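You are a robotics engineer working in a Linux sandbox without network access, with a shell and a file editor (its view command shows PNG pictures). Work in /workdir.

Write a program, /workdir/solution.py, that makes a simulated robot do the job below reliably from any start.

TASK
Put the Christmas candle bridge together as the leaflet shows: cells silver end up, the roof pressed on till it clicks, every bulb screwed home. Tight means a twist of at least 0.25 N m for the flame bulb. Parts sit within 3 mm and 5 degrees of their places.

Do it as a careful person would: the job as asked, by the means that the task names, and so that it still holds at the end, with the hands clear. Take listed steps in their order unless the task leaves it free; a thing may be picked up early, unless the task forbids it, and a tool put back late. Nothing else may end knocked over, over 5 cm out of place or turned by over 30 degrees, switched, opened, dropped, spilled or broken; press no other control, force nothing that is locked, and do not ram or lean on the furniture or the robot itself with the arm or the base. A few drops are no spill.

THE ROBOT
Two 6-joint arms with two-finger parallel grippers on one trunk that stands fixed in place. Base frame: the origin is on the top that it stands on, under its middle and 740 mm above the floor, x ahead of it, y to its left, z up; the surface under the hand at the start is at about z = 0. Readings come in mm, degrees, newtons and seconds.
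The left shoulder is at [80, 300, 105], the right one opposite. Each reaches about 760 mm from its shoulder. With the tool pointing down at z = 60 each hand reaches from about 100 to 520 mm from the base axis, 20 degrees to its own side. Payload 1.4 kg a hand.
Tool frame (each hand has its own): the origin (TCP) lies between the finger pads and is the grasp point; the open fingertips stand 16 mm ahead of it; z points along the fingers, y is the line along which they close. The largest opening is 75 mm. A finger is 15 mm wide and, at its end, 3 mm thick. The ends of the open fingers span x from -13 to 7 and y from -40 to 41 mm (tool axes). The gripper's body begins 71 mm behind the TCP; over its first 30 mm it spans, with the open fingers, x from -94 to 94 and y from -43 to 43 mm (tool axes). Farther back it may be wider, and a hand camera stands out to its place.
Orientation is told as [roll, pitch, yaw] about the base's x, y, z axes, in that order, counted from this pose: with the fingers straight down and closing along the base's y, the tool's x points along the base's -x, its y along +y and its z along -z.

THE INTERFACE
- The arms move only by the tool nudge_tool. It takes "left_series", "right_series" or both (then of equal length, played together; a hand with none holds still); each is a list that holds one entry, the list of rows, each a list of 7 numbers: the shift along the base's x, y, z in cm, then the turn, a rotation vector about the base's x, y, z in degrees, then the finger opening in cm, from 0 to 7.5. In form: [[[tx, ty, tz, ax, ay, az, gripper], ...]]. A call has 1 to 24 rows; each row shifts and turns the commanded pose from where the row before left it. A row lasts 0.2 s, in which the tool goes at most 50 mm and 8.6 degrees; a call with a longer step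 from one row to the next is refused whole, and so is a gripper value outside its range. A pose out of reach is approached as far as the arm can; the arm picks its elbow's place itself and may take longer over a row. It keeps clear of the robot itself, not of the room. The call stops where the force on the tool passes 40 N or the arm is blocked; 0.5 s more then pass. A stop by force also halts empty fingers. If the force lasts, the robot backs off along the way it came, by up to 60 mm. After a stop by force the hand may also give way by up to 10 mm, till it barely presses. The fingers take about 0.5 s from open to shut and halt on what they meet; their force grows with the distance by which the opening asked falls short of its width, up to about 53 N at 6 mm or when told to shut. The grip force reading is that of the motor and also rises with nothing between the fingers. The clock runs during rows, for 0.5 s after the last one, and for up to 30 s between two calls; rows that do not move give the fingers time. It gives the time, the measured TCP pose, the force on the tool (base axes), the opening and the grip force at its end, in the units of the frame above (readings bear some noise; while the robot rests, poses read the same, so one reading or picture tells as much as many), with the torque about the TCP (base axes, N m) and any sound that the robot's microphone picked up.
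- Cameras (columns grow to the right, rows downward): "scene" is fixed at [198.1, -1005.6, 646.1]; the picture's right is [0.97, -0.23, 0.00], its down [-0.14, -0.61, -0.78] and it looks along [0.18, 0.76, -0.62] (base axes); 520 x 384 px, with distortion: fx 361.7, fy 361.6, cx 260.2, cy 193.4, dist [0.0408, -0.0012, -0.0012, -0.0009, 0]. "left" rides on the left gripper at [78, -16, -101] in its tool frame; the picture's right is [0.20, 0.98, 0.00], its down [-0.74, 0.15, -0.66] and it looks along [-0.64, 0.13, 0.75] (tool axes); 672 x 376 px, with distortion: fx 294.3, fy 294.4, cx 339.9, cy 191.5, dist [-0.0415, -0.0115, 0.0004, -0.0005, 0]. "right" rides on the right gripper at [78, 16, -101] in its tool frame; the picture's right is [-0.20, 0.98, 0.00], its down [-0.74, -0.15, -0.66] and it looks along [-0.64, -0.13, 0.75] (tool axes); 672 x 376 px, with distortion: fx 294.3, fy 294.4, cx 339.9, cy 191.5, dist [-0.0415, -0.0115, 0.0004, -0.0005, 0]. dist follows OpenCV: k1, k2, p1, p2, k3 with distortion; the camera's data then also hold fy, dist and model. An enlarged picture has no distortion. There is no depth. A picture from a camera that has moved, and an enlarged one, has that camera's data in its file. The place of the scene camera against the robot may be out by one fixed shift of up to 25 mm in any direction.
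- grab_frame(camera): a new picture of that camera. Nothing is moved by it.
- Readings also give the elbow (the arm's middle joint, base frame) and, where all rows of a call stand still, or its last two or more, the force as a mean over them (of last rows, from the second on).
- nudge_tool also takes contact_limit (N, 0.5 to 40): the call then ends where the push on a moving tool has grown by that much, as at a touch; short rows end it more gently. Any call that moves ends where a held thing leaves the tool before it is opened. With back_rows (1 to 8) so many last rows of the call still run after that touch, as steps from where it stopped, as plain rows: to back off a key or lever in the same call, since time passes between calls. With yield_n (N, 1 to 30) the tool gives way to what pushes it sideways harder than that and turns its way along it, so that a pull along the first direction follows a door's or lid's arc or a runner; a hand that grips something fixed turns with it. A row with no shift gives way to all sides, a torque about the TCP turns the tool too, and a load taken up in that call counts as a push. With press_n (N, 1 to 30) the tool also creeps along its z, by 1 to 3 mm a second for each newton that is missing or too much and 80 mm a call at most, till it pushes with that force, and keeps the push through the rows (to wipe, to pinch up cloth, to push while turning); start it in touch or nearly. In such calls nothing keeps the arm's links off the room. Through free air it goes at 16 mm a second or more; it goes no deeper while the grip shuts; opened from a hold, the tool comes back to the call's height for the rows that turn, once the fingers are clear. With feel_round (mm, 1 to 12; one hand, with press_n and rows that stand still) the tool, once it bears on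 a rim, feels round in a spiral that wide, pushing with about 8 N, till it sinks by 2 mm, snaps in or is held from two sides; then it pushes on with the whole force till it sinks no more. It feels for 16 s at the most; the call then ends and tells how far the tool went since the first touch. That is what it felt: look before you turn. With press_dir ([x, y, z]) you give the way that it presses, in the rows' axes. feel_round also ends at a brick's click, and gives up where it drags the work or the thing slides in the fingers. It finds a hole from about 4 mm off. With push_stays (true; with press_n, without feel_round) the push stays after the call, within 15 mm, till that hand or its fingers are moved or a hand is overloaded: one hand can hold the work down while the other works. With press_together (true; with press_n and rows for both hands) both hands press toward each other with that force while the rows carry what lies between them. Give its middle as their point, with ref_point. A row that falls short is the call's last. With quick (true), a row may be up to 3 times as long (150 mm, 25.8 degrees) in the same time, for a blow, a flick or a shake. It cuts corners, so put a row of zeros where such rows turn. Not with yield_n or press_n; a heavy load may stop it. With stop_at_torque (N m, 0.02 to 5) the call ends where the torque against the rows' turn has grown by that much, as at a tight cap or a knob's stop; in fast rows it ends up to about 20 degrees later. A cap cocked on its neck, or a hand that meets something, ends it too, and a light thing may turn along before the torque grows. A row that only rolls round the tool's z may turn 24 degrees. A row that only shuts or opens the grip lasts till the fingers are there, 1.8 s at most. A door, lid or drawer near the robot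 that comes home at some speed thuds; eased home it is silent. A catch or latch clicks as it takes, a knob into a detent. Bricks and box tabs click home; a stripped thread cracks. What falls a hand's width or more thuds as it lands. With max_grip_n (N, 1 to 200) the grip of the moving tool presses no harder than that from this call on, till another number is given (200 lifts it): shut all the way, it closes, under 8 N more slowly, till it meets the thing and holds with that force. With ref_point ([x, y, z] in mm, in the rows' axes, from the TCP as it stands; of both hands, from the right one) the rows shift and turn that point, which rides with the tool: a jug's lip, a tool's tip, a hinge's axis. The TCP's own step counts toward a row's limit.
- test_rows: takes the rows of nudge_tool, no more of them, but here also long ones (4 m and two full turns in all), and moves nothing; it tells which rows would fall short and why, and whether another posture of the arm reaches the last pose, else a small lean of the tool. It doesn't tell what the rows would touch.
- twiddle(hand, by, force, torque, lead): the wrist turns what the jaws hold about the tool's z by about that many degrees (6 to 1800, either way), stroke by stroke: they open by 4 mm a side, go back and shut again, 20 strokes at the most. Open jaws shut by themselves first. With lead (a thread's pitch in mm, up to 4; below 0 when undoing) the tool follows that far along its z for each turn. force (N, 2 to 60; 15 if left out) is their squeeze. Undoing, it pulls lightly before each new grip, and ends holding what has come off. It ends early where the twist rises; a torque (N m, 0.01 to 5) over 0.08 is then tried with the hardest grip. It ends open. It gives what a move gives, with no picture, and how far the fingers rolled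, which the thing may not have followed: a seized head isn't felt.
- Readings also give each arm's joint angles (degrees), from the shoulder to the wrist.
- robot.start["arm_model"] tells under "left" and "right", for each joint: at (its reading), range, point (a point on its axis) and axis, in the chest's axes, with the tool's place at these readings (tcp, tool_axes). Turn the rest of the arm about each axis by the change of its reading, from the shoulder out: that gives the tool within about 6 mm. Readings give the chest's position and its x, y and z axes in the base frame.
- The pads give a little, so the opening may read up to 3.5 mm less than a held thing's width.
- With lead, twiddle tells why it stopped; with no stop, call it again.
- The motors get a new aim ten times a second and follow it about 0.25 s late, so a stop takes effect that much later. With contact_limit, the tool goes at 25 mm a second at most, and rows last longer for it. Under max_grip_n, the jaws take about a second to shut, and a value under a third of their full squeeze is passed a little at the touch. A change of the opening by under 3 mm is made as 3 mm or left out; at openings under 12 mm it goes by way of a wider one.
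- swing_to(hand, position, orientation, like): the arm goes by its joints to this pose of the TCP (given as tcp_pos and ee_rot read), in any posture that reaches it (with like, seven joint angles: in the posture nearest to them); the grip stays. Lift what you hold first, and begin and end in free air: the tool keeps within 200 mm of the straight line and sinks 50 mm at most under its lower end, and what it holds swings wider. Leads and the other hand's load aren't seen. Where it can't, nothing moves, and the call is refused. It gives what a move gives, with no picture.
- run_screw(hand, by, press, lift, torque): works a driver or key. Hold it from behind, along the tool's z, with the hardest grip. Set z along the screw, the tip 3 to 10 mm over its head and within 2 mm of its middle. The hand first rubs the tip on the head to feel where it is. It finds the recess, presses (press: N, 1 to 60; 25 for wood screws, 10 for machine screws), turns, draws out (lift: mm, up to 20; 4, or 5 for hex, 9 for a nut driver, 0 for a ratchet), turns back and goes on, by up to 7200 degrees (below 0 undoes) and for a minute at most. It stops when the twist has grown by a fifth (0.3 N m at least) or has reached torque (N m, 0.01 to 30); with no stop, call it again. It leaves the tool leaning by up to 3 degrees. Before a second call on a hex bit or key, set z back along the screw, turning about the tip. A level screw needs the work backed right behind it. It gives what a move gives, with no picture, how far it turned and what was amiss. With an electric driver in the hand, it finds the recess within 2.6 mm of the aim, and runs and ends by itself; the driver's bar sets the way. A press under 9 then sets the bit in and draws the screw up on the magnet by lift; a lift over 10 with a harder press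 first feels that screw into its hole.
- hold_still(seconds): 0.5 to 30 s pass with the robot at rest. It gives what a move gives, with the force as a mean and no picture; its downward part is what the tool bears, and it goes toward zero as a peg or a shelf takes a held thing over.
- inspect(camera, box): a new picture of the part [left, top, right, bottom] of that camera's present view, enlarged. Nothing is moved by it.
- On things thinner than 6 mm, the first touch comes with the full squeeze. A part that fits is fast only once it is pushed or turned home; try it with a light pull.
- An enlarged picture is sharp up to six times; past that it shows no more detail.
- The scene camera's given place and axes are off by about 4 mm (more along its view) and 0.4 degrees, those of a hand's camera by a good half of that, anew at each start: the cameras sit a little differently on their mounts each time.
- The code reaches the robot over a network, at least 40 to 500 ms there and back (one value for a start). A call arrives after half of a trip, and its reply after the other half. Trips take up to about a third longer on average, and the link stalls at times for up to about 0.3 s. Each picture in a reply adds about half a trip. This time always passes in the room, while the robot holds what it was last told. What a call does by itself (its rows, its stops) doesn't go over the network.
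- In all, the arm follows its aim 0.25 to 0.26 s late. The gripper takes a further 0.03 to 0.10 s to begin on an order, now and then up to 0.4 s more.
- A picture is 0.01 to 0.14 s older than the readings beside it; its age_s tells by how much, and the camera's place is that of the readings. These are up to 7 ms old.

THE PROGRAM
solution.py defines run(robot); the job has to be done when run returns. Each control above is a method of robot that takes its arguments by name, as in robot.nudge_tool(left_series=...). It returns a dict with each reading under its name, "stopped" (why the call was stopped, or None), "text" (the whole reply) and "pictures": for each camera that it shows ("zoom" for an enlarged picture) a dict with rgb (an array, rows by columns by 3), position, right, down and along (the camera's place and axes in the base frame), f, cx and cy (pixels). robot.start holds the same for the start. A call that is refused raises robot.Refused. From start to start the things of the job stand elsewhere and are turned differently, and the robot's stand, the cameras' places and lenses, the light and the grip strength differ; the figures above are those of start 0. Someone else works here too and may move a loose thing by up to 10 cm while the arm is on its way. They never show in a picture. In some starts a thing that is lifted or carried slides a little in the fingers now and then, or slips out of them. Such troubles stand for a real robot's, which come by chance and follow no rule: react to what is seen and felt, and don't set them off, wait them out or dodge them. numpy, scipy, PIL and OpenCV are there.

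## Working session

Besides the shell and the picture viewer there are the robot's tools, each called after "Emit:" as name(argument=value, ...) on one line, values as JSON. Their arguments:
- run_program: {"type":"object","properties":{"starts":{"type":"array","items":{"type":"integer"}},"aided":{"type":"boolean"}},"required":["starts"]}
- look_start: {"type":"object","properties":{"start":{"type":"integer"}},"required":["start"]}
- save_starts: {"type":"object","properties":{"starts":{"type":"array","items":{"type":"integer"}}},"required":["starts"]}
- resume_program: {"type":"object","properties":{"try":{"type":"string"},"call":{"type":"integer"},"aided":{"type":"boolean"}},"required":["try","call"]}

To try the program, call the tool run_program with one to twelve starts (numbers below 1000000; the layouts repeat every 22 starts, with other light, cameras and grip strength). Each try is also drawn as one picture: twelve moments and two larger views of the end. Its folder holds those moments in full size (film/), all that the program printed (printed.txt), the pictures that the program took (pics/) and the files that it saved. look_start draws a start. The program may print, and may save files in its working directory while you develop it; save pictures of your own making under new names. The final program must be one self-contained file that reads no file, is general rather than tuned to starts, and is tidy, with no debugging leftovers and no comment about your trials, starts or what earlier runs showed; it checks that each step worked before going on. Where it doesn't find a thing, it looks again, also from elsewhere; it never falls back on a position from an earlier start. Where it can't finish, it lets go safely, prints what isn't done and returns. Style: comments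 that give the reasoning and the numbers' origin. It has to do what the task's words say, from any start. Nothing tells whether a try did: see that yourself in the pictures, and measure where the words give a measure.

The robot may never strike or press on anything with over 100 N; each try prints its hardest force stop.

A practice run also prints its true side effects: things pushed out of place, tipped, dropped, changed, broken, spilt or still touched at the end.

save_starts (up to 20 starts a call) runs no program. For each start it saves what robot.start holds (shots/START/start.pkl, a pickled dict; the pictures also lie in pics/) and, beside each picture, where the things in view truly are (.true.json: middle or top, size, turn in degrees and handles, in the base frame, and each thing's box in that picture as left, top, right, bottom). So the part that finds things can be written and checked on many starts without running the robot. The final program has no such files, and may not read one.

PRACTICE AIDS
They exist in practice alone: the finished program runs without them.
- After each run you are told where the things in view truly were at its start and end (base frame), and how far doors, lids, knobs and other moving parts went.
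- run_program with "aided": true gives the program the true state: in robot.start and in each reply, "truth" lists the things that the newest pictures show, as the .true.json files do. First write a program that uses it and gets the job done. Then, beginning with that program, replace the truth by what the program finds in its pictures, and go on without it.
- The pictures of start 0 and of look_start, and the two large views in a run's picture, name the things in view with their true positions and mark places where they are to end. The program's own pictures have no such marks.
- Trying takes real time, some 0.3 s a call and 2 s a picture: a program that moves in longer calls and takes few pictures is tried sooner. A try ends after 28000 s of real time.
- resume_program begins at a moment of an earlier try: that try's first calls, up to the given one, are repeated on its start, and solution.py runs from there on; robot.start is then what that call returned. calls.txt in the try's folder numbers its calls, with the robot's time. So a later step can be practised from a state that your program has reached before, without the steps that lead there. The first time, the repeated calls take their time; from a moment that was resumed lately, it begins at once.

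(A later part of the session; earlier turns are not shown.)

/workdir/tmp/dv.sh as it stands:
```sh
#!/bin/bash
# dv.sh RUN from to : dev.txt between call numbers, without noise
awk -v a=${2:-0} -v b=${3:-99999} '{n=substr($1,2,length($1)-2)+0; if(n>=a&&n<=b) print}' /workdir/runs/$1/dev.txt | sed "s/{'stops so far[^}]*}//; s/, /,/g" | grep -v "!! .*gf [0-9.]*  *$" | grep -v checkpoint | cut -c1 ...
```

```bash
cd /workdir && W=170 tmp/dv.sh 035_start80 470 700 | head -120
```

```text
[471]   sight [-0.3,-0.7,3.3] tilt [1.0,-0.3] 92/92 145/188 
[472]   swing [-0.8,0.3,-0.1] tilt [1.6,-0.8] F[-5.0,2.5,3.5] M[-0.08,0.0,0.0] gap 20.9 gf 21.2  
[473]   swing [-0.5,0.8,-0.9] tilt [1.7,-1.1] F[-4.3,2.1,6.7] M[-0.07,-0.04,-0.01] gap 20.9 gf 20.7  
[474]   sight [-0.6,0.4,-0.5] tilt [1.6,-1.1] 94/94 152/196 
[475]   swing [-1.2,0.6,2.6] tilt [1.2,-0.8] F[0.1,-0.9,-2.2] M[0.06,0.01,-0.02] gap 20.9 gf 21.7  
[476]   sight [-1.3,0.7,2.5] tilt [1.1,-0.7] 93/93 121/193 
[478]   sight [-0.9,0.3,3.1] tilt [1.0,-0.7] 89/91 143/192 
[480]   sight [0.5,-0.5,4.6] tilt [0.8,-0.5] 83/83 144/186 
[482]   sight [0.4,-0.3,4.5] tilt [0.8,-0.5] 82/82 140/182 
[484]   sight [-1.8,0.6,2.3] tilt [1.2,-0.8] 94/94 141/194 
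[486]   sight [1.4,-1.2,6.1] tilt [0.5,-0.3] 85/86 145/179 
[488]   sight [-0.0,-0.2,3.9] tilt [0.8,-0.6] 90/90 147/185 
[489]   swing [-0.3,-0.1,-2.6] tilt [1.8,-1.2] F[-0.5,-0.4,1.1] M[0.04,0.02,-0.01] gap 20.9 gf 21.2  
[490]   swing [0.1,-0.3,-5.7] tilt [2.1,-1.4] F[-3.8,2.2,-1.9] M[0.02,0.01,-0.03] gap 20.9 gf 21.0  
[491]   press 8 (24,) 26.2 [-0.5,1.1,-31.8] tilt [2.2,-1.8] F[-0.5,-0.5,8.5] M[-0.07,-0.21,-0.02] gap 20.9 gf 20.6  
[492]   sight [-0.2,0.9,-31.4] tilt [1.8,-1.6] 123/123 45/46 
[493]   press 8 (17,) 5.1 [-0.2,1.1,-36.3] tilt [1.9,-1.8] F[-1.7,-1.2,8.8] M[-0.14,-0.25,-0.01] gap 20.9 gf 21.3  
[494]   sight [0.1,1.0,-36.0] tilt [1.6,-1.6] 112/112 70/70 
[496]   press 14 (10,) 14.9 [-0.1,1.1,-51.7] tilt [1.3,-1.6] F[-3.6,1.0,9.3] M[-0.21,-0.45,0.0] gap 20.9 gf 27.6  
[497]   sight [-0.0,0.6,-50.9] tilt [1.0,-1.5] 90/92 115/118 
[498]   press 2  -0.5 [0.2,-0.2,-50.7] tilt [1.2,-1.4] F[-4.9,3.0,2.3] M[-0.23,-0.49,0.02] gap 20.9 gf 27.7  
[501]   examine sleeve 5 104/170 180/230 NONE bridge [-0.3,3.0,0.5]
[502]   examine sleeve 5 13/73 151/175 NONE bridge [-0.3,3.0,0.5]
[505]   examine sleeve 5 29/65 178/206 NONE bridge [-0.4,2.8,0.4]
[508]   examine sleeve 5 11/23 54/72 NONE bridge [-0.7,2.2,0.4]
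[508] TROUBLE it does not sit in its place ['<module>','run','achieve','attempt']
[509] search (array([265.9188931 ,-11.60753402,194.14540064]),) {'least': 1,'most': 6}
[517] searched cell:0 roof:0 dish:0 sleeve:4 bulb:5 bulb strip:1 peg strip:1 cell block:1
[517] == sleeve 5
[517] choose sleeve 5 4 cost 1.5 
[517] take sleeve left [292.0,423.0,-0.0] tilt 0 lean 35 w 21.6
[527]   taken [-1.2,0.6,-0.0,-0.5,-1.3,0.3] 113/113 F[0.0,-1.0,-2.4] M[-0.03,-0.02,-0.01] gap 20.1 gf 20.7  
[527] thread sleeve 5 lean 34
[530]   sight [-1.1,-2.7,10.2] tilt [-0.0,0.3] 79/109 253/277 
[532]   sight [-0.7,-1.6,3.9] tilt [1.1,0.1] 80/84 244/255 
[534]   sight [-0.4,-0.9,3.0] tilt [1.3,0.2] 76/123 240/245 
[536]   sight [-0.5,-0.5,2.9] tilt [1.4,0.2] 75/122 237/247 
[538]   sight [1.1,-0.0,4.4] tilt [1.2,0.2] 79/83 238/249 
[540]   sight [1.0,0.1,4.4] tilt [1.2,0.3] 76/81 237/250 
[542]   sight [-0.6,0.8,2.5] tilt [1.5,0.2] 75/124 244/248 
[544]   sight [0.1,0.2,2.6] tilt [1.5,0.2] 72/122 243/247 
[545]   swing [1.1,0.2,-1.0] tilt [2.1,-0.1] F[-1.6,0.4,-0.4] M[0.04,-0.04,0.01] gap 20.1 gf 20.4  
[546]   swing [1.3,0.2,-1.7] tilt [2.1,-0.1] F[-0.3,0.3,4.5] M[0.08,0.04,-0.02] gap 20.1 gf 20.5  
[547]   sight [1.2,-0.5,-1.2] tilt [2.1,0.1] 82/96 238/248 
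[548]   swing [1.5,-0.6,4.1] tilt [1.2,0.4] F[2.5,-0.9,0.1] M[0.09,-0.02,-0.02] gap 20.1 gf 22.0  
[549]   sight [0.8,-0.3,3.5] tilt [1.5,0.3] 86/124 240/250 
[551]   sight [-2.7,-1.8,7.1] tilt [-0.8,0.7] 68/114 244/253 
[553]   sight [-0.5,-2.3,5.3] tilt [-0.6,0.6] 82/83 239/249 
[555]   sight [1.2,0.1,3.8] tilt [-0.4,0.6] 87/125 238/242 
[557]   sight [0.8,0.4,3.3] tilt [-0.3,0.5] 88/91 241/242 
[559]   sight [0.6,0.5,3.2] tilt [-0.4,0.6] 79/121 234/239 
[561]   sight [0.7,0.1,3.1] tilt [-0.5,0.7] 76/122 238/240 
[562]   swing [0.6,-0.1,-1.1] tilt [0.0,0.2] F[0.0,0.8,1.9] M[0.02,0.04,-0.05] gap 20.1 gf 22.4  
[563]   swing [1.7,-0.8,-2.0] tilt [0.3,0.1] F[-4.8,2.6,2.2] M[-0.01,0.05,-0.04] gap 20.1 gf 22.2  
[564]   swing [1.5,-0.9,-2.8] tilt [0.4,0.1] F[-5.7,3.5,6.6] M[0.09,0.03,-0.02] gap 20.1 gf 22.4  
[565]   sight [1.6,-1.8,-1.8] tilt [0.3,0.4] 82/95 213/242 
[566]   swing [1.5,-1.3,4.1] tilt [-0.6,0.6] F[1.3,-0.6,-1.2] M[0.0,0.0,-0.02] gap 20.1 gf 22.2  
[567]   sight [0.4,-1.2,3.3] tilt [-0.3,0.5] 79/84 222/250 
[569]   sight [0.8,-1.4,4.0] tilt [-0.3,0.5] 90/124 225/247 
[571]   sight [0.7,-1.3,4.0] tilt [-0.3,0.6] 81/96 238/249 
[573]   sight [0.7,-1.1,3.9] tilt [-0.3,0.6] 73/79 235/245 
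[574]   swing [0.5,0.5,-0.7] tilt [0.3,0.2] F[-2.0,1.0,0.1] M[0.0,0.05,0.05] gap 20.1 gf 22.3  
[575]   swing [1.3,-0.2,-2.2] tilt [0.4,0.3] F[-0.3,-0.1,3.1] M[0.05,0.04,0.03] gap 20.1 gf 22.2  
[576]   swing [1.9,-0.1,-2.5] tilt [0.4,0.2] F[-3.6,0.9,5.2] M[0.08,0.05,0.03] gap 20.1 gf 22.3  
[577]   swing [1.8,-0.2,5.5] tilt [-0.7,0.6] F[2.1,-1.4,0.9] M[-0.01,-0.02,-0.04] gap 20.1 gf 22.3  
[578]   sight [1.1,-0.5,5.6] tilt [-0.6,0.7] 81/84 240/247 
[580]   sight [-1.1,0.3,3.9] tilt [-0.3,0.7] 83/89 243/245 
[582]   sight [-1.1,0.4,3.7] tilt [-0.4,0.8] 83/88 238/244 
[584]   sight [0.6,-0.3,4.7] tilt [-0.5,0.8] 81/98 230/247 
[586]   sight [1.0,-0.3,4.7] tilt [-0.5,0.8] 83/98 233/246 
[588]   sight [-0.8,1.0,1.9] tilt [-0.2,0.5] 83/89 238/242 
[590]   sight [-0.6,1.1,2.3] tilt [-0.1,0.5] 91/95 241/243 
[592]   sight [1.4,-0.2,4.9] tilt [-0.5,0.6] 79/97 237/246 
[594]   sight [-0.2,0.5,3.3] tilt [-0.3,0.5] 73/121 235/242 
[595]   swing [0.6,0.7,-0.6] tilt [0.2,0.1] F[-2.1,1.6,0.1] M[-0.01,0.03,0.0] gap 20.1 gf 22.5  
[596]   swing [1.6,0.1,-2.1] tilt [0.3,0.1] F[-4.9,1.3,3.4] M[0.07,0.03,0.01] gap 20.1 gf 22.4  
[597]   swing [1.6,-0.2,-2.6] tilt [0.5,0.0] F[-2.3,1.6,9.6] M[0.09,0.1,0.0] gap 20.1 gf 22.3  
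[598]   sight [1.5,-1.0,-1.9] tilt [0.7,0.0] 81/97 213/242 
[599]   swing [0.2,-0.3,4.4] tilt [-0.3,0.3] F[1.5,-0.8,0.8] M[0.05,0.05,-0.02] gap 20.1 gf 21.5  
[600]   sight [-0.5,-0.0,4.1] tilt [-0.3,0.5] 86/92 226/245 
[602]   sight [1.1,-1.4,4.5] tilt [-0.5,0.6] 78/82 239/246 
[604]   sight [1.1,-2.1,3.9] tilt [-0.5,0.7] 77/83 231/245 
[606]   sight [3.8,-2.9,3.7] tilt [-0.6,0.8] 69/108 238/248 
[608]   sight [3.8,-2.7,3.9] tilt [-0.6,0.9] 66/110 236/248 
[610]   sight [0.5,-1.5,1.7] tilt [-0.2,0.7] 85/94 237/243 
[612]   sight [0.6,-1.5,2.0] tilt [-0.3,0.8] 84/93 237/243 
[614]   sight [3.6,-2.4,5.6] tilt [-0.9,1.0] 71/110 237/250 
[616]   sight [0.7,-1.3,2.5] tilt [-0.4,0.8] 88/91 237/239 
[617]   swing [2.3,-1.3,-0.9] tilt [-0.0,0.4] F[-3.4,0.9,-3.0] M[-0.03,-0.01,0.0] gap 20.1 gf 22.2  
[618]   swing [2.5,-1.6,-1.6] tilt [0.0,0.5] F[-3.0,-0.2,1.7] M[0.06,0.06,0.05] gap 20.1 gf 21.4  
[619]   swing [3.4,-2.2,-1.8] tilt [-0.1,0.6] F[-0.1,1.2,9.4] M[0.12,0.15,0.04] gap 20.1 gf 21.7  
[620]   sight [4.2,-2.7,-1.0] tilt [-0.1,0.6] 81/87 213/244 
[621]   swing [4.6,-2.6,4.5] tilt [-0.9,0.8] F[0.0,0.6,-2.3] M[-0.03,-0.01,0.02] gap 20.1 gf 22.4  
[622]   sight [3.9,-2.3,3.9] tilt [-0.6,0.7] 79/82 235/251 
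[624]   sight [1.9,-1.3,5.8] tilt [-0.8,0.8] 73/105 237/247 
[626]   sight [0.0,-1.1,3.3] tilt [-0.5,0.8] 73/118 230/238 
[628]   sight [0.0,-1.2,3.2] tilt [-0.4,0.7] 84/91 239/241 
[630]   sight [1.6,-1.8,4.7] tilt [-0.6,0.8] 71/96 241/249 
[631]   swing [2.1,-1.2,-1.1] tilt [0.2,0.3] F[-1.6,1.2,2.2] M[0.02,0.03,0.01] gap 20.1 gf 22.0  
[632]   swing [3.4,-2.1,-1.7] tilt [0.3,0.2] F[-3.3,2.3,5.6] M[0.1,0.1,0.02] gap 20.1 gf 21.8  
[633]   sight [3.2,-2.4,-0.9] tilt [0.2,0.4] 87/92 212/243 
[634]   swing [3.6,-2.3,5.7] tilt [-0.9,0.7] F[2.1,-0.6,-0.6] M[-0.01,-0.01,0.01] gap 20.1 gf 21.7  
[635]   sight [2.7,-2.1,5.1] tilt [-0.6,0.7] 73/108 227/252 
[637]   sight [-0.2,-0.9,3.6] tilt [-0.3,0.6] 84/90 240/243 
[639]   sight [-0.1,0.1,3.3] tilt [-0.3,0.6] 75/122 233/238 
[641]   sight [0.3,0.3,3.2] tilt [-0.3,0.6] 80/122 238/240 
[643]   sight [1.3,0.0,4.5] tilt [-0.5,0.7] 78/97 233/245 
[644]   swing [2.5,0.5,-1.0] tilt [0.2,0.3] F[-3.1,-0.1,1.1] M[-0.01,0.02,0.02] gap 20.1 gf 21.5  
[645]   swing [4.6,-0.1,-1.5] tilt [0.2,0.2] F[-3.7,0.8,3.4] M[-0.03,0.03,0.0] gap 20.1 gf 22.1  
[646]   swing [4.1,-0.7,-1.8] tilt [0.3,0.4] F[-3.3,1.9,8.4] M[0.08,0.15,0.02] gap 20.1 gf 22.2  
[647]   sight [4.3,-1.4,-0.9] tilt [0.4,0.4] 82/89 211/243 
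[648]   swing [3.0,-0.7,6.8] tilt [-0.9,0.7] F[2.8,-1.1,0.1] M[-0.07,0.0,0.01] gap 20.1 gf 22.1  
[649]   sight [2.3,-0.4,6.4] tilt [-0.7,0.8] 70/110 234/251 
[651]   sight [-1.8,1.1,2.6] tilt [0.0,0.6] 83/90 239/245 
[653]   sight [-0.9,0.8,3.4] tilt [-0.1,0.6] 87/93 237/240 
[654]   swing [0.3,1.3,-0.8] tilt [0.4,0.1] F[-2.3,0.3,-1.0] M[-0.04,0.0,-0.01] gap 20.1 gf 21.8  
[655]   swing [0.2,1.1,-1.2] tilt [0.5,0.1] F[-2.6,2.2,4.4] M[0.1,0.05,-0.01] gap 20.1 gf 21.5  
[656]   sight [0.2,0.4,-0.6] tilt [0.5,0.3] 86/130 214/240 
[657]   swing [1.4,0.3,6.5] tilt [-0.6,0.5] F[3.4,-0.6,0.4] M[0.0,0.0,-0.04] gap 20.1 gf 21.7  
[658]   sight [0.6,0.7,6.2] tilt [-0.3,0.5] 68/95 234/247 
```

```bash
cd /workdir && cat tmp/hooks.py; cat tmp/r74.py; cat tmp/rp.py
```

```text
# ---- development only: logging by wrapping; everything goes to dev.txt, important lines to the print
_log=open('dev.txt','w')
def say(c,*a): print(f'[{len(c.robot.log)+c.robot.first}]',*a,file=_log,flush=True)
_print=print
def tell(c,*a): say(c,*a); _print(*a)
def print(*a,**k): _print(*a,**k) if k else _print('PRINT',*a,file=_log,flush=True)
def checkpoint(c):
    n=len(c.robot.log)+c.robot.first; dump_state(c,f'state{n}.pkl'); say(c,'checkpoint',n,'t',max(h.reply['t'] for h in c.hands),'cpu',round(time.process_time()))
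def wrap_(cls,name,after=None,before=None):
    f=getattr(cls,name)
    def g(self,*a,**k):
        if before: before(self,*a,**k)
        r=f(self,*a,**k)
        if after: after(self,r,*a,**k)
        return r
    setattr(cls,name,g)
_C=[]
def extras(r): return {k:v for k,v in r.items() if not k.startswith(('left_','right_','chest','text','pictures','truth','stopped','arm_model','stops so far')) and k!='t' and 'joints allow' not in k}
def status(h): return f"F{f2(h.reading('ft_force'),1)} M{f2(h.reading('ft_torque'))} gap {h.reading('finger_gap')} gf {h.reading('finger_force')} {h.reply['stopped'] or ''} {extras(h.reply) or ''}"
def off_(c,hand,goal):
    M=c.offset(hand,goal); return f"{f2(M[:3,3]-goal.depth*EZ,1)} tilt {f2(np.degrees(M[:2,2]),1)}"
def lean_of(G): return round(math.degrees(math.atan2(-G[2,0],-G[2,2])))
def g6(a,b): return f2(gap(a,b)*[1,1,1,57.3,57.3,57.3],1)
def _enl(c,pic,*a,**k): c.pic=pic
wrap_(Crew,'enlarged',_enl)
def _fit(c,fit,pic,thing,*a,**k): c.__dict__.setdefault('fits',{})[thing.kind.name]=f'{fit.hits}/{fit.total}'
wrap_(Scene,'fit',_fit)
def _sight(c,r,hand,goal):
    say(c,'  sight',off_(c,hand,goal),c.fits[hand.load.kind.name],c.fits['bridge'],'' if r else 'NOT FOUND'); snapshot(c,c.pic,[hand.load,c.bridge],'sight')
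wrap_(Fitter,'sight',_sight)
def _w0(c,hand,pic): c.g1=hand.load.grip
def _w(c,r,hand,pic):
    d=gap(c.g1,hand.load.grip)
    if norm(d[:3])>2.5 or norm(d[3:])>4*DEG: say(c,'  SLID',g6(c.g1,hand.load.grip))
wrap_(Handler,'watch',_w,_w0)
def _goal(c,hand,goal): c.goal=goal; say(c,'thread',goal.name,'lean',lean_of(inv(hand.load.grip)))
wrap_(Fitter,'thread',None,_goal)
def _press(h,r,force,*k):
    c=_C[0]; say(c,'  press',force,k or '',round(r,1),off_(c,h,c.goal) if h.load and getattr(c,'goal',None) else '',status(h))
wrap_(Hand,'press',_press)
def _take0(c,hand,t,hold,P,G): c.goal=None; say(c,'take',t.kind.name,hand.hand,f2(t.T[:3,3],0),'tilt',round(angle(t.T[:3,2],EZ)/DEG),'lean',lean_of(inv(P)@G),'w',hold.width); c.g0=inv(G)@P
def _take(c,r,hand,t,*a): say(c,'  taken',g6(c.g0,t.grip),c.fits[t.kind.name],status(hand)); snapshot(c,c.pic,[t],'held')
wrap_(Handler,'take',_take,_take0)
wrap_(Handler,'lay',None,lambda c,h,T:(setattr(c,'goal',None),say(c,'lay',f2(T[:3,3],0))))
wrap_(Planner,'choose',lambda c,r,things,goal,**k:say(c,'choose',goal.name,len(things),'cost',round(r[0][0],1),'stations' if r[1] else ''))
wrap_(Planner,'strokes',lambda c,r,*a:say(c,'strokes',r[0].hand,'lean',5*r[1],'stroke',round(r[3]/DEG)))
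wrap_(Hand,'twist',lambda h,r,X,turn:say(_C[0],'  twist',round(turn/DEG),status(h)))
def _peer(c,r,hand,t):
    if not r: say(c,'  peer failed',c.fits.get(t.kind.name)); snapshot(c,c.pic,[t],'peerfail')
wrap_(Handler,'peer',_peer)
def _ex(c,M,hand,goal,hs):
    say(c,'  examine',goal.name,c.fits.get(goal.kind.name),c.fits['bridge'],'NONE' if M is None else f'{f2(M[:3,3],1)} {f2(np.degrees(M[:2,2]),1)}','bridge',f2(gap(c.site,c.bridge.T)[[0,1,5]]*[1,1,57.3],1)); snapshot(c,c.pic,[c.parts[goal],c.bridge],'done')
wrap_(Fitter,'examine',_ex)
def _stop(h,aims):
    if h.reply['stopped'] or extras(h.reply): say(_C[0],'  !!',h.hand,status(h)[:400])
wrap_(Hand,'note',None,_stop)
def _fol(h,r,Q,speed=45,still=2,**k):
    d=gap(h.forward(Q[-1]),h.forward(h.q))
    if still and (norm(d[:3])>4.5 or norm(d[3:])>2*DEG): say(_C[0],'  astray',f2(d*[1,1,1,57,57,57],1),status(h))
wrap_(Hand,'follow',_fol)
def _tj(h,r,dq):
    c=_C[0]
    if h.load and getattr(c,'goal',None) and not dq[2]: say(c,'  swing',off_(c,h,c.goal),status(h))
wrap_(Hand,'turn_joints',_tj)
def census(c): return ' '.join(f'{k.name}:{len(c.loose(k))}' for k in PARTS+HOLDERS)
wrap_(Crew,'search',lambda c,r,*a,**k:say(c,'searched',census(c)),lambda c,*a,**k:say(c,'search',a,k))
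def _att(c,goal): say(c,'==',goal.name); checkpoint(c); c.robot.save()
wrap_(Job,'attempt',None,_att)
_ti=Trouble.__init__
def _tr(s,*a):
    _ti(s,*a)
    if _C: say(_C[0],'TROUBLE',*a,[f.name for f in traceback.extract_stack()[-6:-1] if f.name!='g'])
Trouble.__init__=_tr
_begin=begin
def begin(*a):
    c=_begin(*a); _C[:]=[c]; return c
_dump=dump_state
def dump_state(c,path): c.__dict__.pop('pic',None); _dump(c,path)
def verdict(c):
    R=c.robot; R.truth={}; r=R.grab_frame(camera='scene'); p=Picture(r['pictures']['scene'])
    if not R.truth: return
    for s in STEPS:
        u,v=p.project(apply(c.bridge.T,s+(-20,0,20))); R.inspect(camera='scene',box=[int(u-22),int(v-30),int(u+22),int(v+30)])
    want={'green cell':[43,43],'cottage roof':[67],'drip dish':[46,46,70,70,94],'candle sleeve':[74,74,98,98,122],'flame bulb':[124,124,148,148,172]}; out=[]
    for n,zs in want.items():
        L=[t for (m,x),t in R.truth.items() if m==n and (np.abs(apply(inv(c.bridge.T),x)[:2]-(-34,0))<(70,190)).all()]; U=[]
        for t in L:
            if not any(norm(np.subtract(t['centre'],u['centre']))<8 for u in U): U.append(t)
        U.sort(key=lambda t:t['centre'][2])
        if len(U)!=len(zs) or any(abs(t['centre'][2]-z)>1.5 or (t['tilt']>3 and (n!='candle sleeve' or t['tilt']<177)) for t,z in zip(U,zs)): out.append(f"{n} {[(round(t['centre'][2]),t['tilt']) for t in U]}")
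    tell(c,'VERDICT',out or 'all in place')
_nt=[]
def _tr(s,*a):
    _ti(s,*a); _nt.append(a)
    if _C: say(_C[0],'TROUBLE',*a,[f.name for f in traceback.extract_stack()[-6:-1] if f.name!='g'])
Trouble.__init__=_tr
from rp import *
import cv2
G=prog(); c=resume(G,'034_start74',470,'Job'); G['_C'][:]=[c]; g6=G['g6']; ims=[]
fit=G['Scene'].fit
def f(s,pic,t,S,*a,**k):
    r=fit(s,pic,t,S,*a,**k)
    if t.holder and len(c.robot.log)>20: G['say'](c,'      fit',r.hits,r.total,g6(t.grip,G['inv'](t.holder.tool())@r.T))
    return r
G['Scene'].fit=f
w=G['Handler'].watch
def watch(s,hand,pic):
    r=w(s,hand,pic); n=len(c.robot.log)+c.robot.first
    if n in (488,493,495,499,509):
        t=hand.load; T=s.where(t); im=np.clip(pic.rgb,0,255).astype(np.uint8)[...,::-1].copy(); k=9/pic.scale(T[:3,3])*.85
        im=cv2.resize(im,None,fx=k,fy=k,interpolation=cv2.INTER_CUBIC)
        for u,v in G['edge_points'](pic,t.kind.close,T,[],4)[1]: cv2.circle(im,(round((u+.5)*k),round((v+.5)*k)),1,(0,255,0),-1)
        u,v=(pic.project(G['apply'](T,np.array([0,0,35.])))*k).astype(int); ims.append(cv2.getRectSubPix(im,(300,620),(float(u),float(v))))
    if n==488: raise End()
    return r
G['Handler'].watch=watch
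try: c.attempt(G['GOALS'][8])
except Exception as e: print(repr(e))
hand=[h for h in c.hands if h.load][0]; passive(c,hand,509,lambda:c.sight(hand,G['GOALS'][8]))
print(''.join(l[:130].rstrip()+'\n' for l in open('/tmp/dry/dev.txt') if 'swing' not in l))
cv2.imwrite('/workdir/tmp/a.png',np.hstack(ims))
# offline replay of a logged try with the present code: G=prog(); c=resume(G,run,checkpoint)
from dev import *
import traceback
class End(Exception): pass
class Replay:
    class Refused(Exception): pass
    def __init__(s,run,at=0):
        s.D=loadlog(run); s.first=s.D.get('first',0); s.n=max(at-s.first,0); s.start=s.D['start'] if s.n==0 else s.D['log'][s.n-1][2]
    def __getattr__(s,name):
        def f(**k):
            if s.n>=len(s.D['log']): raise End('log ends')
            n,kk,r,_=s.D['log'][s.n]
            if n!=name: raise End(f'call {s.n+s.first+1}: {name} instead of {n}')
            s.n+=1; return r
        return f
def prog(*extra):
    g={}; fs=sorted(glob.glob('/workdir/src/[a-z]_*.py'))+['/workdir/tmp/rec.py','/workdir/tmp/dbg.py','/workdir/tmp/hooks.py']+['/workdir/'+e for e in extra]
    src=''.join(open(f).read() for f in fs); open('/tmp/lib.py','w').write(src); os.makedirs('/tmp/dry',exist_ok=True); os.chdir('/tmp/dry'); exec(compile(src,'/tmp/lib.py','exec'),g); return g
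def resume(g,run,at,cls,src=None):
    R=g['Recorder'](Replay(run,at)); R.first=at
    c=g[cls](R) if at==0 else g['load_state'](f'/workdir/runs/{src or run}/state{at}.pkl',R,g[cls]); return c
def passive(c,hand,until,act):
    """feed the logged moves to the hand, and call act() at each enlarged picture"""
    R=c.robot; P=[v for v in R.__dict__.values() if isinstance(v,Replay)][0]
    while P.n+P.first<until:
        n=P.D['log'][P.n][0]
        if n=='inspect': act()
        elif n=='grab_frame': c.look(hand)
        else: hand.reply=getattr(R,n)(); hand.note([])
```

```bash
cd /workdir && W=170 tmp/dv.sh 035_start80 660 1300 | grep -v -E "swing|  sight" | head -120; ls runs/035_start80 | grep -E "^d0?(50[0-9])" ; ls runs/035_start76 | grep -E "^d0?(51[3-9]|61[4-9])"
```

```text
[669] TROUBLE the sleeve does not go in ['achieve','attempt','thread']
[670] lay [246.0,171.0,52.0]
[675]   press 3 (7,) 7.5  F[0.0,1.3,7.3] M[0.09,0.01,0.0] gap 20.1 gf 21.3  
[678] search (array([399.33870433,151.54737728,161.2842512 ]),) {'least': 1,'most': 6}
[689] searched cell:0 roof:0 dish:0 sleeve:4 bulb:5 bulb strip:1 peg strip:1 cell block:1
[689] == sleeve 5
[689] choose sleeve 5 4 cost 1.4 
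[689] take sleeve left [192.0,374.0,0.0] tilt 0 lean 35 w 21.6
[700]   taken [-0.6,0.6,1.8,-0.3,-1.6,0.1] 139/153 F[0.5,0.8,-2.1] M[0.0,-0.05,-0.02] gap 20.1 gf 21.8  
[700] thread sleeve 5 lean 33
[826] TROUBLE the sleeve does not go in ['achieve','attempt','thread']
[827] lay [481.0,231.0,53.0]
[832]   press 3 (7,) 7.1  F[-4.6,0.3,4.9] M[0.0,0.1,0.0] gap 19.8 gf 21.6  
[835] search (array([399.76921666,151.56845318,161.79854936]),) {'least': 1,'most': 6}
[837] searched cell:0 roof:0 dish:0 sleeve:4 bulb:5 bulb strip:1 peg strip:1 cell block:1
[837] == sleeve 5
[837] choose sleeve 5 4 cost 1.4 
[837] take sleeve left [401.0,150.0,43.0] tilt 0 lean 35 w 21.6
[846]   taken [-0.5,0.6,-1.0,-0.6,0.0,0.3] 110/110 F[0.0,0.6,-2.5] M[-0.02,-0.05,0.01] gap 19.8 gf 21.2  
[847]   press 8 (19,) 36.6  F[-1.3,1.9,12.1] M[0.16,0.01,0.05] gap 19.8 gf 21.1  
[851]   examine sleeve 5 120/124 177/209 [-0.4,-0.2,-0.4] [-0.1,-0.1] bridge [1.6,2.3,0.1]
[851] == sleeve 2
[851] choose sleeve 2 3 cost 1.1 
[851] take sleeve left [487.0,229.0,-0.0] tilt 0 lean 35 w 21.6
[860]   taken [-1.0,0.1,-1.3,0.2,-0.5,0.3] 113/113 F[-0.3,-0.7,-2.1] M[0.0,-0.03,-0.03] gap 20.1 gf 21.2  
[860] thread sleeve 2 lean 34
[878]   press 8 (24,) 58.0 [-1.1,1.0,-63.8] tilt [1.5,-1.9] F[0.6,-0.3,9.9] M[-0.08,0.24,-0.03] gap 19.8 gf 22.1  
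[882]   examine sleeve 2 123/134 204/265 [-0.0,0.0,-0.1] [0.1,0.0] bridge [2.3,2.0,0.3]
[882] == sleeve 4
[882] choose sleeve 4 2 cost 1.1 
[882] take sleeve left [245.0,169.0,0.0] tilt 0 lean 35 w 21.6
[892]   taken [-0.2,0.4,1.4,-0.1,-1.5,0.4] 115/116 F[0.7,0.9,-1.9] M[-0.01,-0.01,0.02] gap 20.5 gf 21.3  
[892] thread sleeve 4 lean 33
[1020] TROUBLE the sleeve does not go in ['achieve','attempt','thread']
[1021] lay [211.0,167.0,53.0]
[1026]   press 3 (7,) 6.1  F[-2.1,0.7,11.0] M[0.04,0.06,0.04] gap 20.1 gf 22.5  
[1029] search (array([397.83303088, 80.20518167,185.8305279 ]),) {'least': 1,'most': 6}
[1031] searched cell:0 roof:0 dish:0 sleeve:2 bulb:5 bulb strip:1 peg strip:1 cell block:1
[1031] == sleeve 4
[1031] choose sleeve 4 2 cost 2.1 
[1031] take sleeve left [215.0,169.0,-0.0] tilt 0 lean 35 w 21.6
[1040]   taken [-2.1,0.4,0.1,-0.2,-1.8,0.2] 112/112 F[0.9,0.3,-2.0] M[-0.06,-0.03,-0.02] gap 20.1 gf 21.9  
[1040] thread sleeve 4 lean 33
[1048]   press 8 (24,) 27.7 [0.3,1.3,-32.3] tilt [1.9,-1.5] F[-1.7,0.1,9.0] M[-0.13,-0.21,-0.09] gap 20.1 gf 22.0  
[1050]   press 8 (17,) 7.9 [-0.1,1.7,-39.9] tilt [1.8,-1.5] F[-0.1,-1.3,7.2] M[-0.16,-0.21,-0.03] gap 20.1 gf 23.0  
[1053]   press 14 (9,) 22.6 [-1.4,0.5,-62.1] tilt [1.6,-1.6] F[-1.3,0.3,7.0] M[-0.37,-0.26,0.01] gap 20.1 gf 27.5  
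[1055]   press 2  0.1 [-0.7,0.5,-62.1] tilt [1.3,-1.5] F[-3.1,1.5,2.0] M[-0.21,-0.24,0.02] gap 20.1 gf 27.8  
[1058]   examine sleeve 4 128/134 223/266 [-0.4,0.5,-0.0] [-0.1,-0.1] bridge [3.5,3.1,0.6]
[1058] == sleeve 3
[1058] choose sleeve 3 1 cost 3.1 stations
[1058] take sleeve left [295.0,30.0,11.0] tilt 90 lean -55 w 21.6
[1068]   taken [-0.3,0.2,-0.2,-0.1,-0.7,-0.0] 114/115 F[-0.7,-0.6,-1.9] M[-0.07,-0.01,-0.02] gap 19.4 gf 21.4  
[1068] lay [190.0,25.0,51.0]
[1074]   press 3 (7,) 7.0  F[-0.6,1.6,4.3] M[0.12,-0.04,0.02] gap 19.4 gf 20.7  
[1077] choose sleeve 3 1 cost 0.1 
[1077] take sleeve left [183.0,15.0,1.0] tilt 0 lean 35 w 21.6
[1088]   taken [0.1,-0.2,-2.5,0.1,1.0,-0.1] 101/151 F[0.6,-0.5,-1.5] M[-0.06,0.02,-0.01] gap 20.5 gf 20.6  
[1088] thread sleeve 3 lean 36
[1158]   press 8 (24,) 43.4 [-0.2,-1.3,-48.5] tilt [1.6,-0.1] F[1.7,1.6,6.1] M[-0.01,-0.24,-0.02] gap 20.5 gf 21.4  
[1160]   press 8 (10,) 15.1 [-0.3,-0.8,-63.4] tilt [1.4,-0.2] F[2.5,1.3,8.1] M[0.09,0.0,0.02] gap 20.5 gf 21.2  
[1164]   examine sleeve 3 129/134 136/168 [-0.6,-0.6,0.2] [-0.1,0.4] bridge [2.4,3.0,0.2]
[1164] == bulb 1
[1164] choose bulb 1 5 cost 0.3 
[1164] take bulb right [184.0,-239.0,11.0] tilt 90 lean 55 w 20.6
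[1176]   SLID [-1.0,-0.2,1.1,0.4,-4.7,-0.5]
[1176]   taken [-1.8,-0.2,2.1,3.1,-8.4,1.7] 90/107 F[0.2,2.0,-1.8] M[0.05,0.02,-0.05] gap 19.8 gf 15.9  
[1176] thread bulb 1 lean 47
[1181] TROUBLE the bridge is not where it was ['thread','approach','sight','view']
[1182] lay [209.0,-40.0,32.0]
[1187]   press 3 (7,) 6.7  F[-3.7,0.8,7.4] M[-0.03,0.06,0.0] gap 19.8 gf 16.2  
[1190] search (array([ 399.74042422,-130.97048841, 165.89112111]),) {'least': 1,'most': 6}
[1192] searched cell:0 roof:0 dish:0 sleeve:0 bulb:5 bulb strip:1 peg strip:1 cell block:1
[1192] == bulb 1
[1192] choose bulb 1 5 cost 0.4 
[1192] take bulb right [371.0,-503.0,10.0] tilt 90 lean 65 w 20.6
[1201]   taken [-0.7,-0.3,0.9,-0.2,-3.0,-0.8] 80/103 F[0.6,0.0,-1.8] M[-0.07,0.01,-0.01] gap 19.8 gf 16.6  
[1201] thread bulb 1 lean 62
[1224]   examine bulb 1 112/116 25/37 [-0.1,0.1,4.2] [-0.7,0.5] bridge [3.1,1.8,0.3]
[1224] strokes right lean 15 stroke 130
[1228]   examine bulb 1 99/99 198/218 [-0.3,-0.8,3.4] [0.3,1.6] bridge [3.2,2.1,0.5]
[1233]   twist -130 F[-3.8,-4.4,2.8] M[0.34,-0.12,0.07] gap 19.8 gf 33.2  
[1236]   examine bulb 1 106/106 58/84 [0.1,0.6,3.3] [2.0,-1.9] bridge [3.5,2.2,0.5]
[1240]   twist -130 F[-3.5,-0.8,6.7] M[-0.28,0.16,0.05] gap 19.8 gf 31.6  
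[1243]   examine bulb 1 101/104 59/80 [0.3,0.7,2.0] [2.3,-2.2] bridge [3.6,1.3,0.5]
[1247]   twist -130 F[0.7,0.7,12.0] M[-0.12,0.04,0.07] gap 19.8 gf 31.7  
[1250]   examine bulb 1 103/105 56/78 [0.1,0.7,1.2] [2.5,-2.5] bridge [3.4,1.2,0.7]
[1254]   twist -43 F[0.4,0.6,13.3] M[-0.11,-0.05,0.1] gap 19.8 gf 31.1  
[1255]   twist -43 F[-3.8,-1.4,9.5] M[-0.09,-0.09,0.06] gap 19.8 gf 31.1  
[1256]   twist -43 F[-4.5,-0.1,8.7] M[-0.2,0.1,0.07] gap 19.8 gf 31.6  
[1259]   examine bulb 1 103/105 53/72 [0.2,0.6,0.5] [2.5,-2.4] bridge [3.6,0.7,0.7]
[1263]   twist -43 F[0.7,0.2,13.1] M[-0.16,0.06,0.02] gap 19.8 gf 31.6  
[1264]   twist -43 F[-2.9,-1.9,6.9] M[-0.18,-0.04,0.08] gap 19.8 gf 32.3  
[1265]   twist -43 F[-2.8,0.0,8.3] M[-0.33,0.22,0.02] gap 19.8 gf 32.4  
[1268]   examine bulb 1 104/104 50/72 [0.2,0.5,0.1] [2.3,-2.3] bridge [3.6,0.7,0.7]
[1272]   twist -43 F[0.0,0.5,12.2] M[-0.18,0.04,0.04] gap 19.8 gf 32.8  
[1273]   twist -43 F[-2.2,-1.1,10.8] M[-0.16,-0.15,0.07] gap 19.8 gf 32.5  
[1274]   twist -43 F[-4.0,-1.8,8.8] M[-0.21,0.05,0.05] gap 19.8 gf 32.1  
[1277]   examine bulb 1 101/102 58/83 [-0.1,0.5,-0.3] [2.3,-2.2] bridge [3.6,1.3,0.7]
[1281]   twist -43 F[-1.5,-1.4,10.8] M[-0.17,0.16,0.04] gap 19.8 gf 31.9  
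[1282]   twist -43 F[-3.2,-1.7,7.1] M[-0.26,-0.01,0.06] gap 19.8 gf 31.7  
[1283]   twist -43 F[-2.6,-0.3,8.7] M[-0.39,0.17,0.3] gap 19.8 gf 32.0  
[1286]   examine bulb 1 105/105 55/82 [0.1,0.6,-1.1] [2.4,-2.4] bridge [3.8,1.0,0.7]
[1290]   twist -43 F[1.2,0.2,10.2] M[0.0,0.14,0.43] gap 19.8 gf 32.5  
[1291]   twist -43 F[2.3,0.1,10.6] M[-0.17,-0.01,0.5] gap 19.8 gf 31.9  
[1294]   examine bulb 1 104/105 100/129 [-0.6,0.4,-1.0] [3.2,-0.2] bridge [4.7,0.3,0.6]
[1296] == bulb 5
[1296] choose bulb 5 4 cost 1.0 
[1296] take bulb right [217.0,-42.0,-2.0] tilt 1 lean 50 w 20.6
[1298] TROUBLE the bulb is not where it was ['attempt','fetch','take']
[1299] search (array([205.65956022,-43.89515385, 65.41776759]),) {'least': 1,'most': 6}
d0501_done.jpg
d0502_done.jpg
d0505_done.jpg
d0508_done.jpg
d0514_done.jpg
d0515_done.jpg
d0519_done.jpg
d0615_done.jpg
d0616_done.jpg
d0619_done.jpg
```

```bash
cd /workdir && python3 tools.py tmp/a.png 4 0.62 runs/035_start80/d050{1,2,5,8}_done.jpg runs/035_start76/d051{4,5,9}_done.jpg runs/035_start76/d061{5,6,9}_done.jpg runs/035_start81/d0573_done.jpg && cat src/g_scene.py
```

```text
# ---------------------------------------------------------------- keeping track of what is where

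class Scene:
    """The things on the table, kept up to date from the hands' pictures."""
    CELL_SIZE = 6.0  # of the floor map

    def __init__(self, robot):
        self.robot, self.belief = robot, Belief()
        self.hands = [Hand(robot, name, self.belief) for name in HANDS]
        self.gains = {name: balance(data) for name, data in robot.start["pictures"].items()}
        self.things, self.bridge, self.leaflet, self.site = [], None, None, None

    def loose(self, kind):
        """The things of this kind that wait on the table and were seen often enough to be sure of, best seen first."""
        return sorted((t for t in self.things if t.kind is kind and t.sightings >= 3 and t.place is None and not t.holder),
                      key=lambda t: -t.sightings)

    def placed(self):
        return [t for t in self.things if t.place is not None]

    def where(self, thing):
        if thing.holder:
            return thing.holder.tool() @ thing.grip
        return thing.T if thing.place is None else self.bridge.T @ thing.place

    def forget(self, thing):
        if thing in self.things:
            self.things.remove(thing)
        self.belief.remove(thing)

    def picture(self, hand, data, opening=None):
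        pic = Picture(data, self.gains[hand.hand])
        hand.note_picture(pic)
        return hand.lens(pic, opening)

    def others(self, pic, thing):
        """What may hide part of the thing."""
        eye, found = pic.T[:3, 3], []
        ray = apply(self.where(thing), thing.kind.centre) - eye
        there = [(t.kind, self.where(t)) for t in self.things + [self.leaflet] * bool(self.leaflet) if t is not thing]
        for kind, T in there + [(LINK, pose(X)) for hand in self.hands for X in arm_balls(*hand.links(hand.q)[1:])[0]]:
            to = apply(T, kind.centre) - eye
            if norm(to - ray * np.clip(to @ ray / (ray @ ray), 0, 1)) < kind.radius + thing.kind.radius:
                found.append((kind.pieces, T))
        return found

    def fit(self, pic, thing, S, begin=None, pieces=None, widest=16):
        """Fit the thing's edges, searching as far as the covariance S lets its corners stray."""
        T, kind = self.where(thing), thing.kind
        scale = pic.scale(T[:3, 3])
        stray = math.sqrt(np.trace(S[:3, :3]) / 2 + np.trace(S[3:, 3:]) * kind.radius ** 2 / 3) * min(scale, 5.0)
        reach = min(max(2 + 2 * stray, 3) if begin is None else max(0.13 * kind.radius * min(scale, 5.0), 4), widest)
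        reaches = np.geomspace(reach, 2, 2 + int(reach / 4.5)).round().astype(int)
        pieces = pieces or (kind.close if pic.enlarged else kind.pieces)
        return fit_edges([(pic, self.others(pic, thing))], pieces, T, S, reaches, begin)

    def colours(self, pic, thing, T):
        """Of the pixels where its body should show at T: the shares in its own colour and in the table's, and their number."""
        mask = cv2.erode(pic.paint(pic.blank(), thing.kind.body, T), np.ones((3, 3), np.uint8))
        v, u = np.nonzero(mask & (pic.covered == 0))
        step = 1 + len(u) // 150
        v, u = v[::step], u[::step]
        rays, depth = pic.rays(np.c_[u, v]), np.full((2, len(u)), np.inf)
        for pieces, S in [(thing.kind.pieces, T), *self.others(pic, thing)]:
            for s in pieces:
                if isinstance(s, Solid):
                    row = int(S is not T or s not in thing.kind.body)
                    depth[row] = np.minimum(depth[row], s.entry(apply(inv(S), pic.T[:3, 3]), rays @ S[:3, :3]))
        v, u = v[depth[0] < depth[1]], u[depth[0] < depth[1]]
        if len(u) == 0:
            return 0.0, 0.0, 0
        return pic.shades[thing.kind.shade][v, u].mean(), pic.shades["table"][v, u].mean(), len(u) * step

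    def track(self, hand, pic, thing, begin=None):
        """Look for a thing where it should be. True if it is there, False if it is not, None if the picture cannot tell."""
        H, S = self.belief.seen_from(hand, thing)
        fit = self.fit(pic, thing, S, begin)
        own, table, count = self.colours(pic, thing, fit.T)
        step = gap(thing.T, fit.T)
        if fit.hits >= 10 and fit.share > 0.55 and own > 0.35 and step @ np.linalg.solve(S, step) < 40:
            self.belief.absorb(H, S, step, fit.info)
            pic.T = hand.eye()
            thing.sightings, thing.misses = thing.sightings + 1, 0
            self.snap(thing)
            if thing.kind is PEG_STRIP and has_holes(pic, thing.T):
                thing.kind = BULB_STRIP
            return True
        own, table, count = self.colours(pic, thing, thing.T)
        return False if count > 40 and (table > 0.5 or own < 0.2) else None

    def snap(self, thing):
        """Once a thing's height and tilt are plain, and they are those of a rest, it is taken to rest exactly so."""
        doubt = self.belief.doubt(thing)
        if not 0.3 ** 2 < doubt[2, 2] < 1.6 ** 2 or thing.sightings < 3:
            return
        for rest, _ in thing.kind.rests:
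            up = thing.T[:3, :3] @ rest[2, :3]
            centre = apply(thing.T, thing.kind.centre)
            T = turned(thing.T, rotvec(turn_between(up, EZ)), centre)
            drop = T[2, 3] - rest[2, 3]
            if angle(up, EZ) < 5 * DEG and abs(drop) < 2.6:
                self.belief.pin(None, thing, shifted(T, -drop * EZ), spread((300, 300, 0.25), (0.3, 0.3, 60)))

    def add(self, kind, T):
        thing = Thing(kind, T)
        self.belief.add(thing, first_doubt(kind, T))
        self.things.append(thing)
        return thing

    def on_the_table(self, pic, X):
        """Whether a thing could stand at X and be seen there."""
        eye, p, M = pic.T[:3, 3], apply(inv(self.site), X), inv(self.leaflet.T)
        return ((TABLE[0] < p[:2]).all() and (p[:2] < TABLE[1]).all() and norm(X - eye) < 750 and norm(X[:2]) > 60
                and not any((np.abs(X - hand.base[:3, 3])[:2] < (42, 108)).all() for hand in self.hands)
                and not LEAFLET.pieces[0].hides(apply(M, eye), apply(M, X[None]))[0])

    def explained(self, pic, missed=(), colours=None):
        """The pixels on known things, or on their pieces of these colours."""
        mask = pic.blank()
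        for thing in self.things:
            if thing not in missed:
                pic.paint(mask, [s for s in thing.kind.pieces if not colours or s.colour in colours], self.where(thing))
        return pic.grown(mask, 2) > 0

    def discover(self, hand, pic, missed):
        """Find things in the holders' seats, and in the patches of colour that no known thing explains."""
        for thing in [t for t in self.things if t.kind.seats and t not in missed]:
            for kind, at in thing.kind.seats:
                T = thing.T @ pose(at)
                if (not any(norm(self.where(t)[:3, 3] - T[:3, 3]) < 15 for t in self.things if t.kind is kind and t not in missed)
                        and self.colours(pic, Thing(kind, T), T)[0] > 0.3):
                    self.admit(hand, pic, [(kind, T)], missed)
        paper = pic.paint(pic.blank(), LEAFLET.pieces, self.leaflet.T) > 0
        for shade, kinds, alike in (("wood", HOLDERS, ("wood", "yellow")), ("dark", [ROOF], None), ("green", [CELL], ("green",)),
                                    ("white", [SLEEVE], ("white", "silver", "slate", None)),
                                    ("gold", [DISH, BULB], ("yellow",)), ("warm", [DISH, BULB], ("wood", "yellow"))):
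            patches = pic.shades[shade] & ~self.explained(pic, missed, alike) & (pic.covered == 0)
            votes = np.where(patches, 1, np.where(self.explained(pic, missed) | (pic.covered > 0), -0.2, -1)).astype(np.float32)
            _, _, stats, centres = cv2.connectedComponentsWithStats(patches.astype(np.uint8) if shade == "green" else pic.grown(pic.grown(patches & ~paper, -1), 1))
            for (_, _, w, h, area), uv in zip(stats[1:], centres[1:]):
                X = pic.on_level(uv, 15)
                fitting = [k for k in kinds if 0.2 < area / pic.scale(X) ** 2 / k.face < (6 if k in PARTS else 2.2)]
                if fitting and self.on_the_table(pic, X):
                    matches = [(score, k, T) for k in fitting for T, score in match_outline(pic, k, votes, uv, max(w, h) / 2)]
                    self.admit(hand, pic, [m[1:] for m in sorted(matches, key=lambda m: -m[0])[:3] if m[0] > 0.45], missed)

    def admit(self, hand, pic, matches, missed):
        """Take the match whose edges bear it out best for a new thing; it replaces one that was not found there."""
        things, best, best_score = self.things, None, 0
        self.things = [t for t in things if t not in missed]
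        for kind, T in matches:
            if pic.shows(pic.project(apply(T, kind.inside))).mean() > 0.85:
                trial = Thing(kind, T)
                fit = self.fit(pic, trial, first_doubt(kind, T), T)
                own, _, count = self.colours(pic, trial, fit.T)
                pure = own > (0.45 if kind is CELL else 0.62)  # a cell is so slim that its surroundings bleed into it
                score = fit.hits - 0.6 * fit.total
                if fit.hits >= 12 and fit.share > 0.68 and score > best_score and pure and count > 8 and abs(fit.T[2, 3] - T[2, 3]) < 22:
                    best, best_score = (kind, T, fit.T), score
        self.things = things
        if best:
            kind, T, fitted = best
            for old in [t for t in missed if t in things and t.kind.shade == kind.shade]:
                if norm(apply(old.T, old.kind.centre) - apply(fitted, kind.centre)) < 0.8 * max(kind.radius, old.kind.radius):
                    self.forget(old)
            thing = self.add(kind, T)
            if not self.track(hand, pic, thing, fitted):
                self.forget(thing)

    def track_bridge(self, hand, pic):
        if pic.shows(pic.project(apply(self.bridge.T, STEPS))).sum() < 2 and pic.shades["red"].mean() < 0.04:
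            return None
        seen = self.track(hand, pic, self.bridge)
        if not seen and not pic.enlarged:
            T, score = find_bridge(pic)
            if score > 0.5:
                seen = self.track(hand, pic, self.bridge, T)
            if score > 0.5 and not seen:  # it may have been pushed
                sure = self.belief.P.copy()
                self.belief.loosen(self.bridge, first_doubt(BRIDGE, T))
                seen = self.track(hand, pic, self.bridge, T)
                if not seen:
                    self.belief.P = sure
        return seen

    def study(self, hand, pic):
        """Take in a picture. Returns the things that it shows."""
        seen = [self.bridge] if self.track_bridge(hand, pic) else []
        if self.leaflet is None:
            return seen
        missed = []
        for thing in sorted(self.things, key=lambda t: -t.sightings):
            centre = apply(thing.T, thing.kind.centre)
            if thing is self.bridge or thing.holder or thing.place is not None or norm(centre - pic.T[:3, 3]) > 750:
                continue
            if not pic.shows(pic.project(apply(thing.T, thing.kind.inside))).any():
                continue
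            found = self.track(hand, pic, thing)
            (seen if found else missed).append(thing)
            thing.misses += found is False
        if not pic.enlarged:
            before = set(self.things)
            self.discover(hand, pic, missed)
            seen += [t for t in self.things if t not in before]
        for thing in missed:
            if thing.misses > (thing.sightings > 2):
                self.forget(thing)
        # Where two entries have run together, the smaller or less seen one was the other thing, or a part of it.
        for thing in seen:
            X = apply(thing.T, thing.kind.inside)
            for other in self.things:
                seated = thing.T[2, 2] > 0.9 and any(kind is thing.kind for kind, _ in other.kind.seats)
                size = round(other.kind.radius / thing.kind.radius - 1)
                if other is not thing and not seated and (size, other.sightings) >= (0, thing.sightings * (size == 0)):
                    Y = apply(inv(self.where(other)), X)
                    if norm(Y[0]) < 2 * other.kind.radius + 60 and (other.kind.pieces[0].distance(Y) < 0).mean() > 0.33:
                        self.forget(thing)
                        break
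        return [t for t in seen if t in self.things]

    def find_leaflet(self, pics):
        """Lay the pictures on the table's plane; the leaflet's front edge is where the table gives way to paper."""
        xs, ys = (np.arange(lo, hi, self.CELL_SIZE) for lo, hi in TABLE.T)
        X = apply(self.site, np.stack(np.meshgrid(xs, ys, [0.0], indexing="ij"), -1)[:, :, 0])
        table, paper = np.zeros((2, len(xs), len(ys)))
        for pic in pics:
            uv = pic.project(X)
            ok = pic.shows(uv) & (np.linalg.norm(X - pic.T[:3, 3], axis=-1) < 750)
            u, v = np.round(uv[ok]).astype(int).T
            table[ok] += pic.shades["table"][v, u]
            paper[ok] += pic.shades["white"][v, u]
        votes = np.clip(paper, 0, 1) - np.clip(table, 0, 2)
        best, best_score = None, -9e9
        x, y = np.meshgrid(np.arange(-12, 13) * self.CELL_SIZE, np.arange(-44, 45) * self.CELL_SIZE, indexing="ij")
        for yaw in np.arange(-14, 15, 2) * DEG:
            ahead, aside = x * math.cos(yaw) + y * math.sin(yaw), np.abs(y * math.cos(yaw) - x * math.sin(yaw))
            stencil = 1.5 * ((0 < ahead) & (ahead < 30) & (aside < 212)) - 0.5 * ((np.abs(ahead) < 30) & (aside < 250))
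            _, score, _, (j, i) = cv2.minMaxLoc(cv2.filter2D(votes, -1, stencil, borderType=cv2.BORDER_CONSTANT))
            if score > best_score:
                best, best_score = self.site @ on_table(xs[i], ys[j], yaw), score
        self.leaflet = Thing(LEAFLET, best)


def first_doubt(kind, T):
    """How far a match may be off. Parts may stand on something or lean against it; round ones need no roll."""
    if kind not in PARTS:
        return spread((60, 60, 0.05), (0.02, 0.02, 10))
    tilt = 3 if T[2, 2] > 0.9 else 14
    return spread((40, 40, 7 if kind is SLEEVE else 4), 0) + spread(0, (tilt, tilt, 10 if kind is ROOF else 0.01), T[:3, :3])


def has_holes(pic, T):
    """The two strips have nearly one outline, but the bulbs' one has holes, a third as bright as the wood between them."""
    holes, wood = (pic.project(apply(T, [(0, y, 17.8) for y in row])) for row in (ROW, (ROW[1:] + ROW[:-1]) / 2))
    holes, wood = (pic.rgb[(*np.round(uv[pic.shows(uv)]).astype(int).T[::-1], 0)] for uv in (holes, wood))
    return len(holes) > 2 and len(wood) > 1 and np.median(holes) < 0.47 * np.median(wood)


def find_bridge(pic):
    """The bridge's pose from one picture alone, and its score."""
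    red = pic.shades["red"]
    # Bare table speaks against the bridge; anything else may be an arm in front of it.
    votes = np.where(red, 1, np.where(pic.shades["table"], -1, -0.3)).astype(np.float32) * (pic.covered == 0)
    _, _, stats, centres = cv2.connectedComponentsWithStats(pic.grown(red, 1))
    found = [(None, 0.0)]
    for k in 1 + np.argsort(-stats[1:, cv2.CC_STAT_AREA])[:2]:
        X = pic.on_level(centres[k], 30)
        if norm(X[:2]) < 900 and stats[k, cv2.CC_STAT_AREA] > 0.12 * BRIDGE.face * pic.scale(X) ** 2:
            found += match_outline(pic, BRIDGE, votes, centres[k], 60 * pic.scale(X))
    return max(found, key=lambda f: f[1])
```

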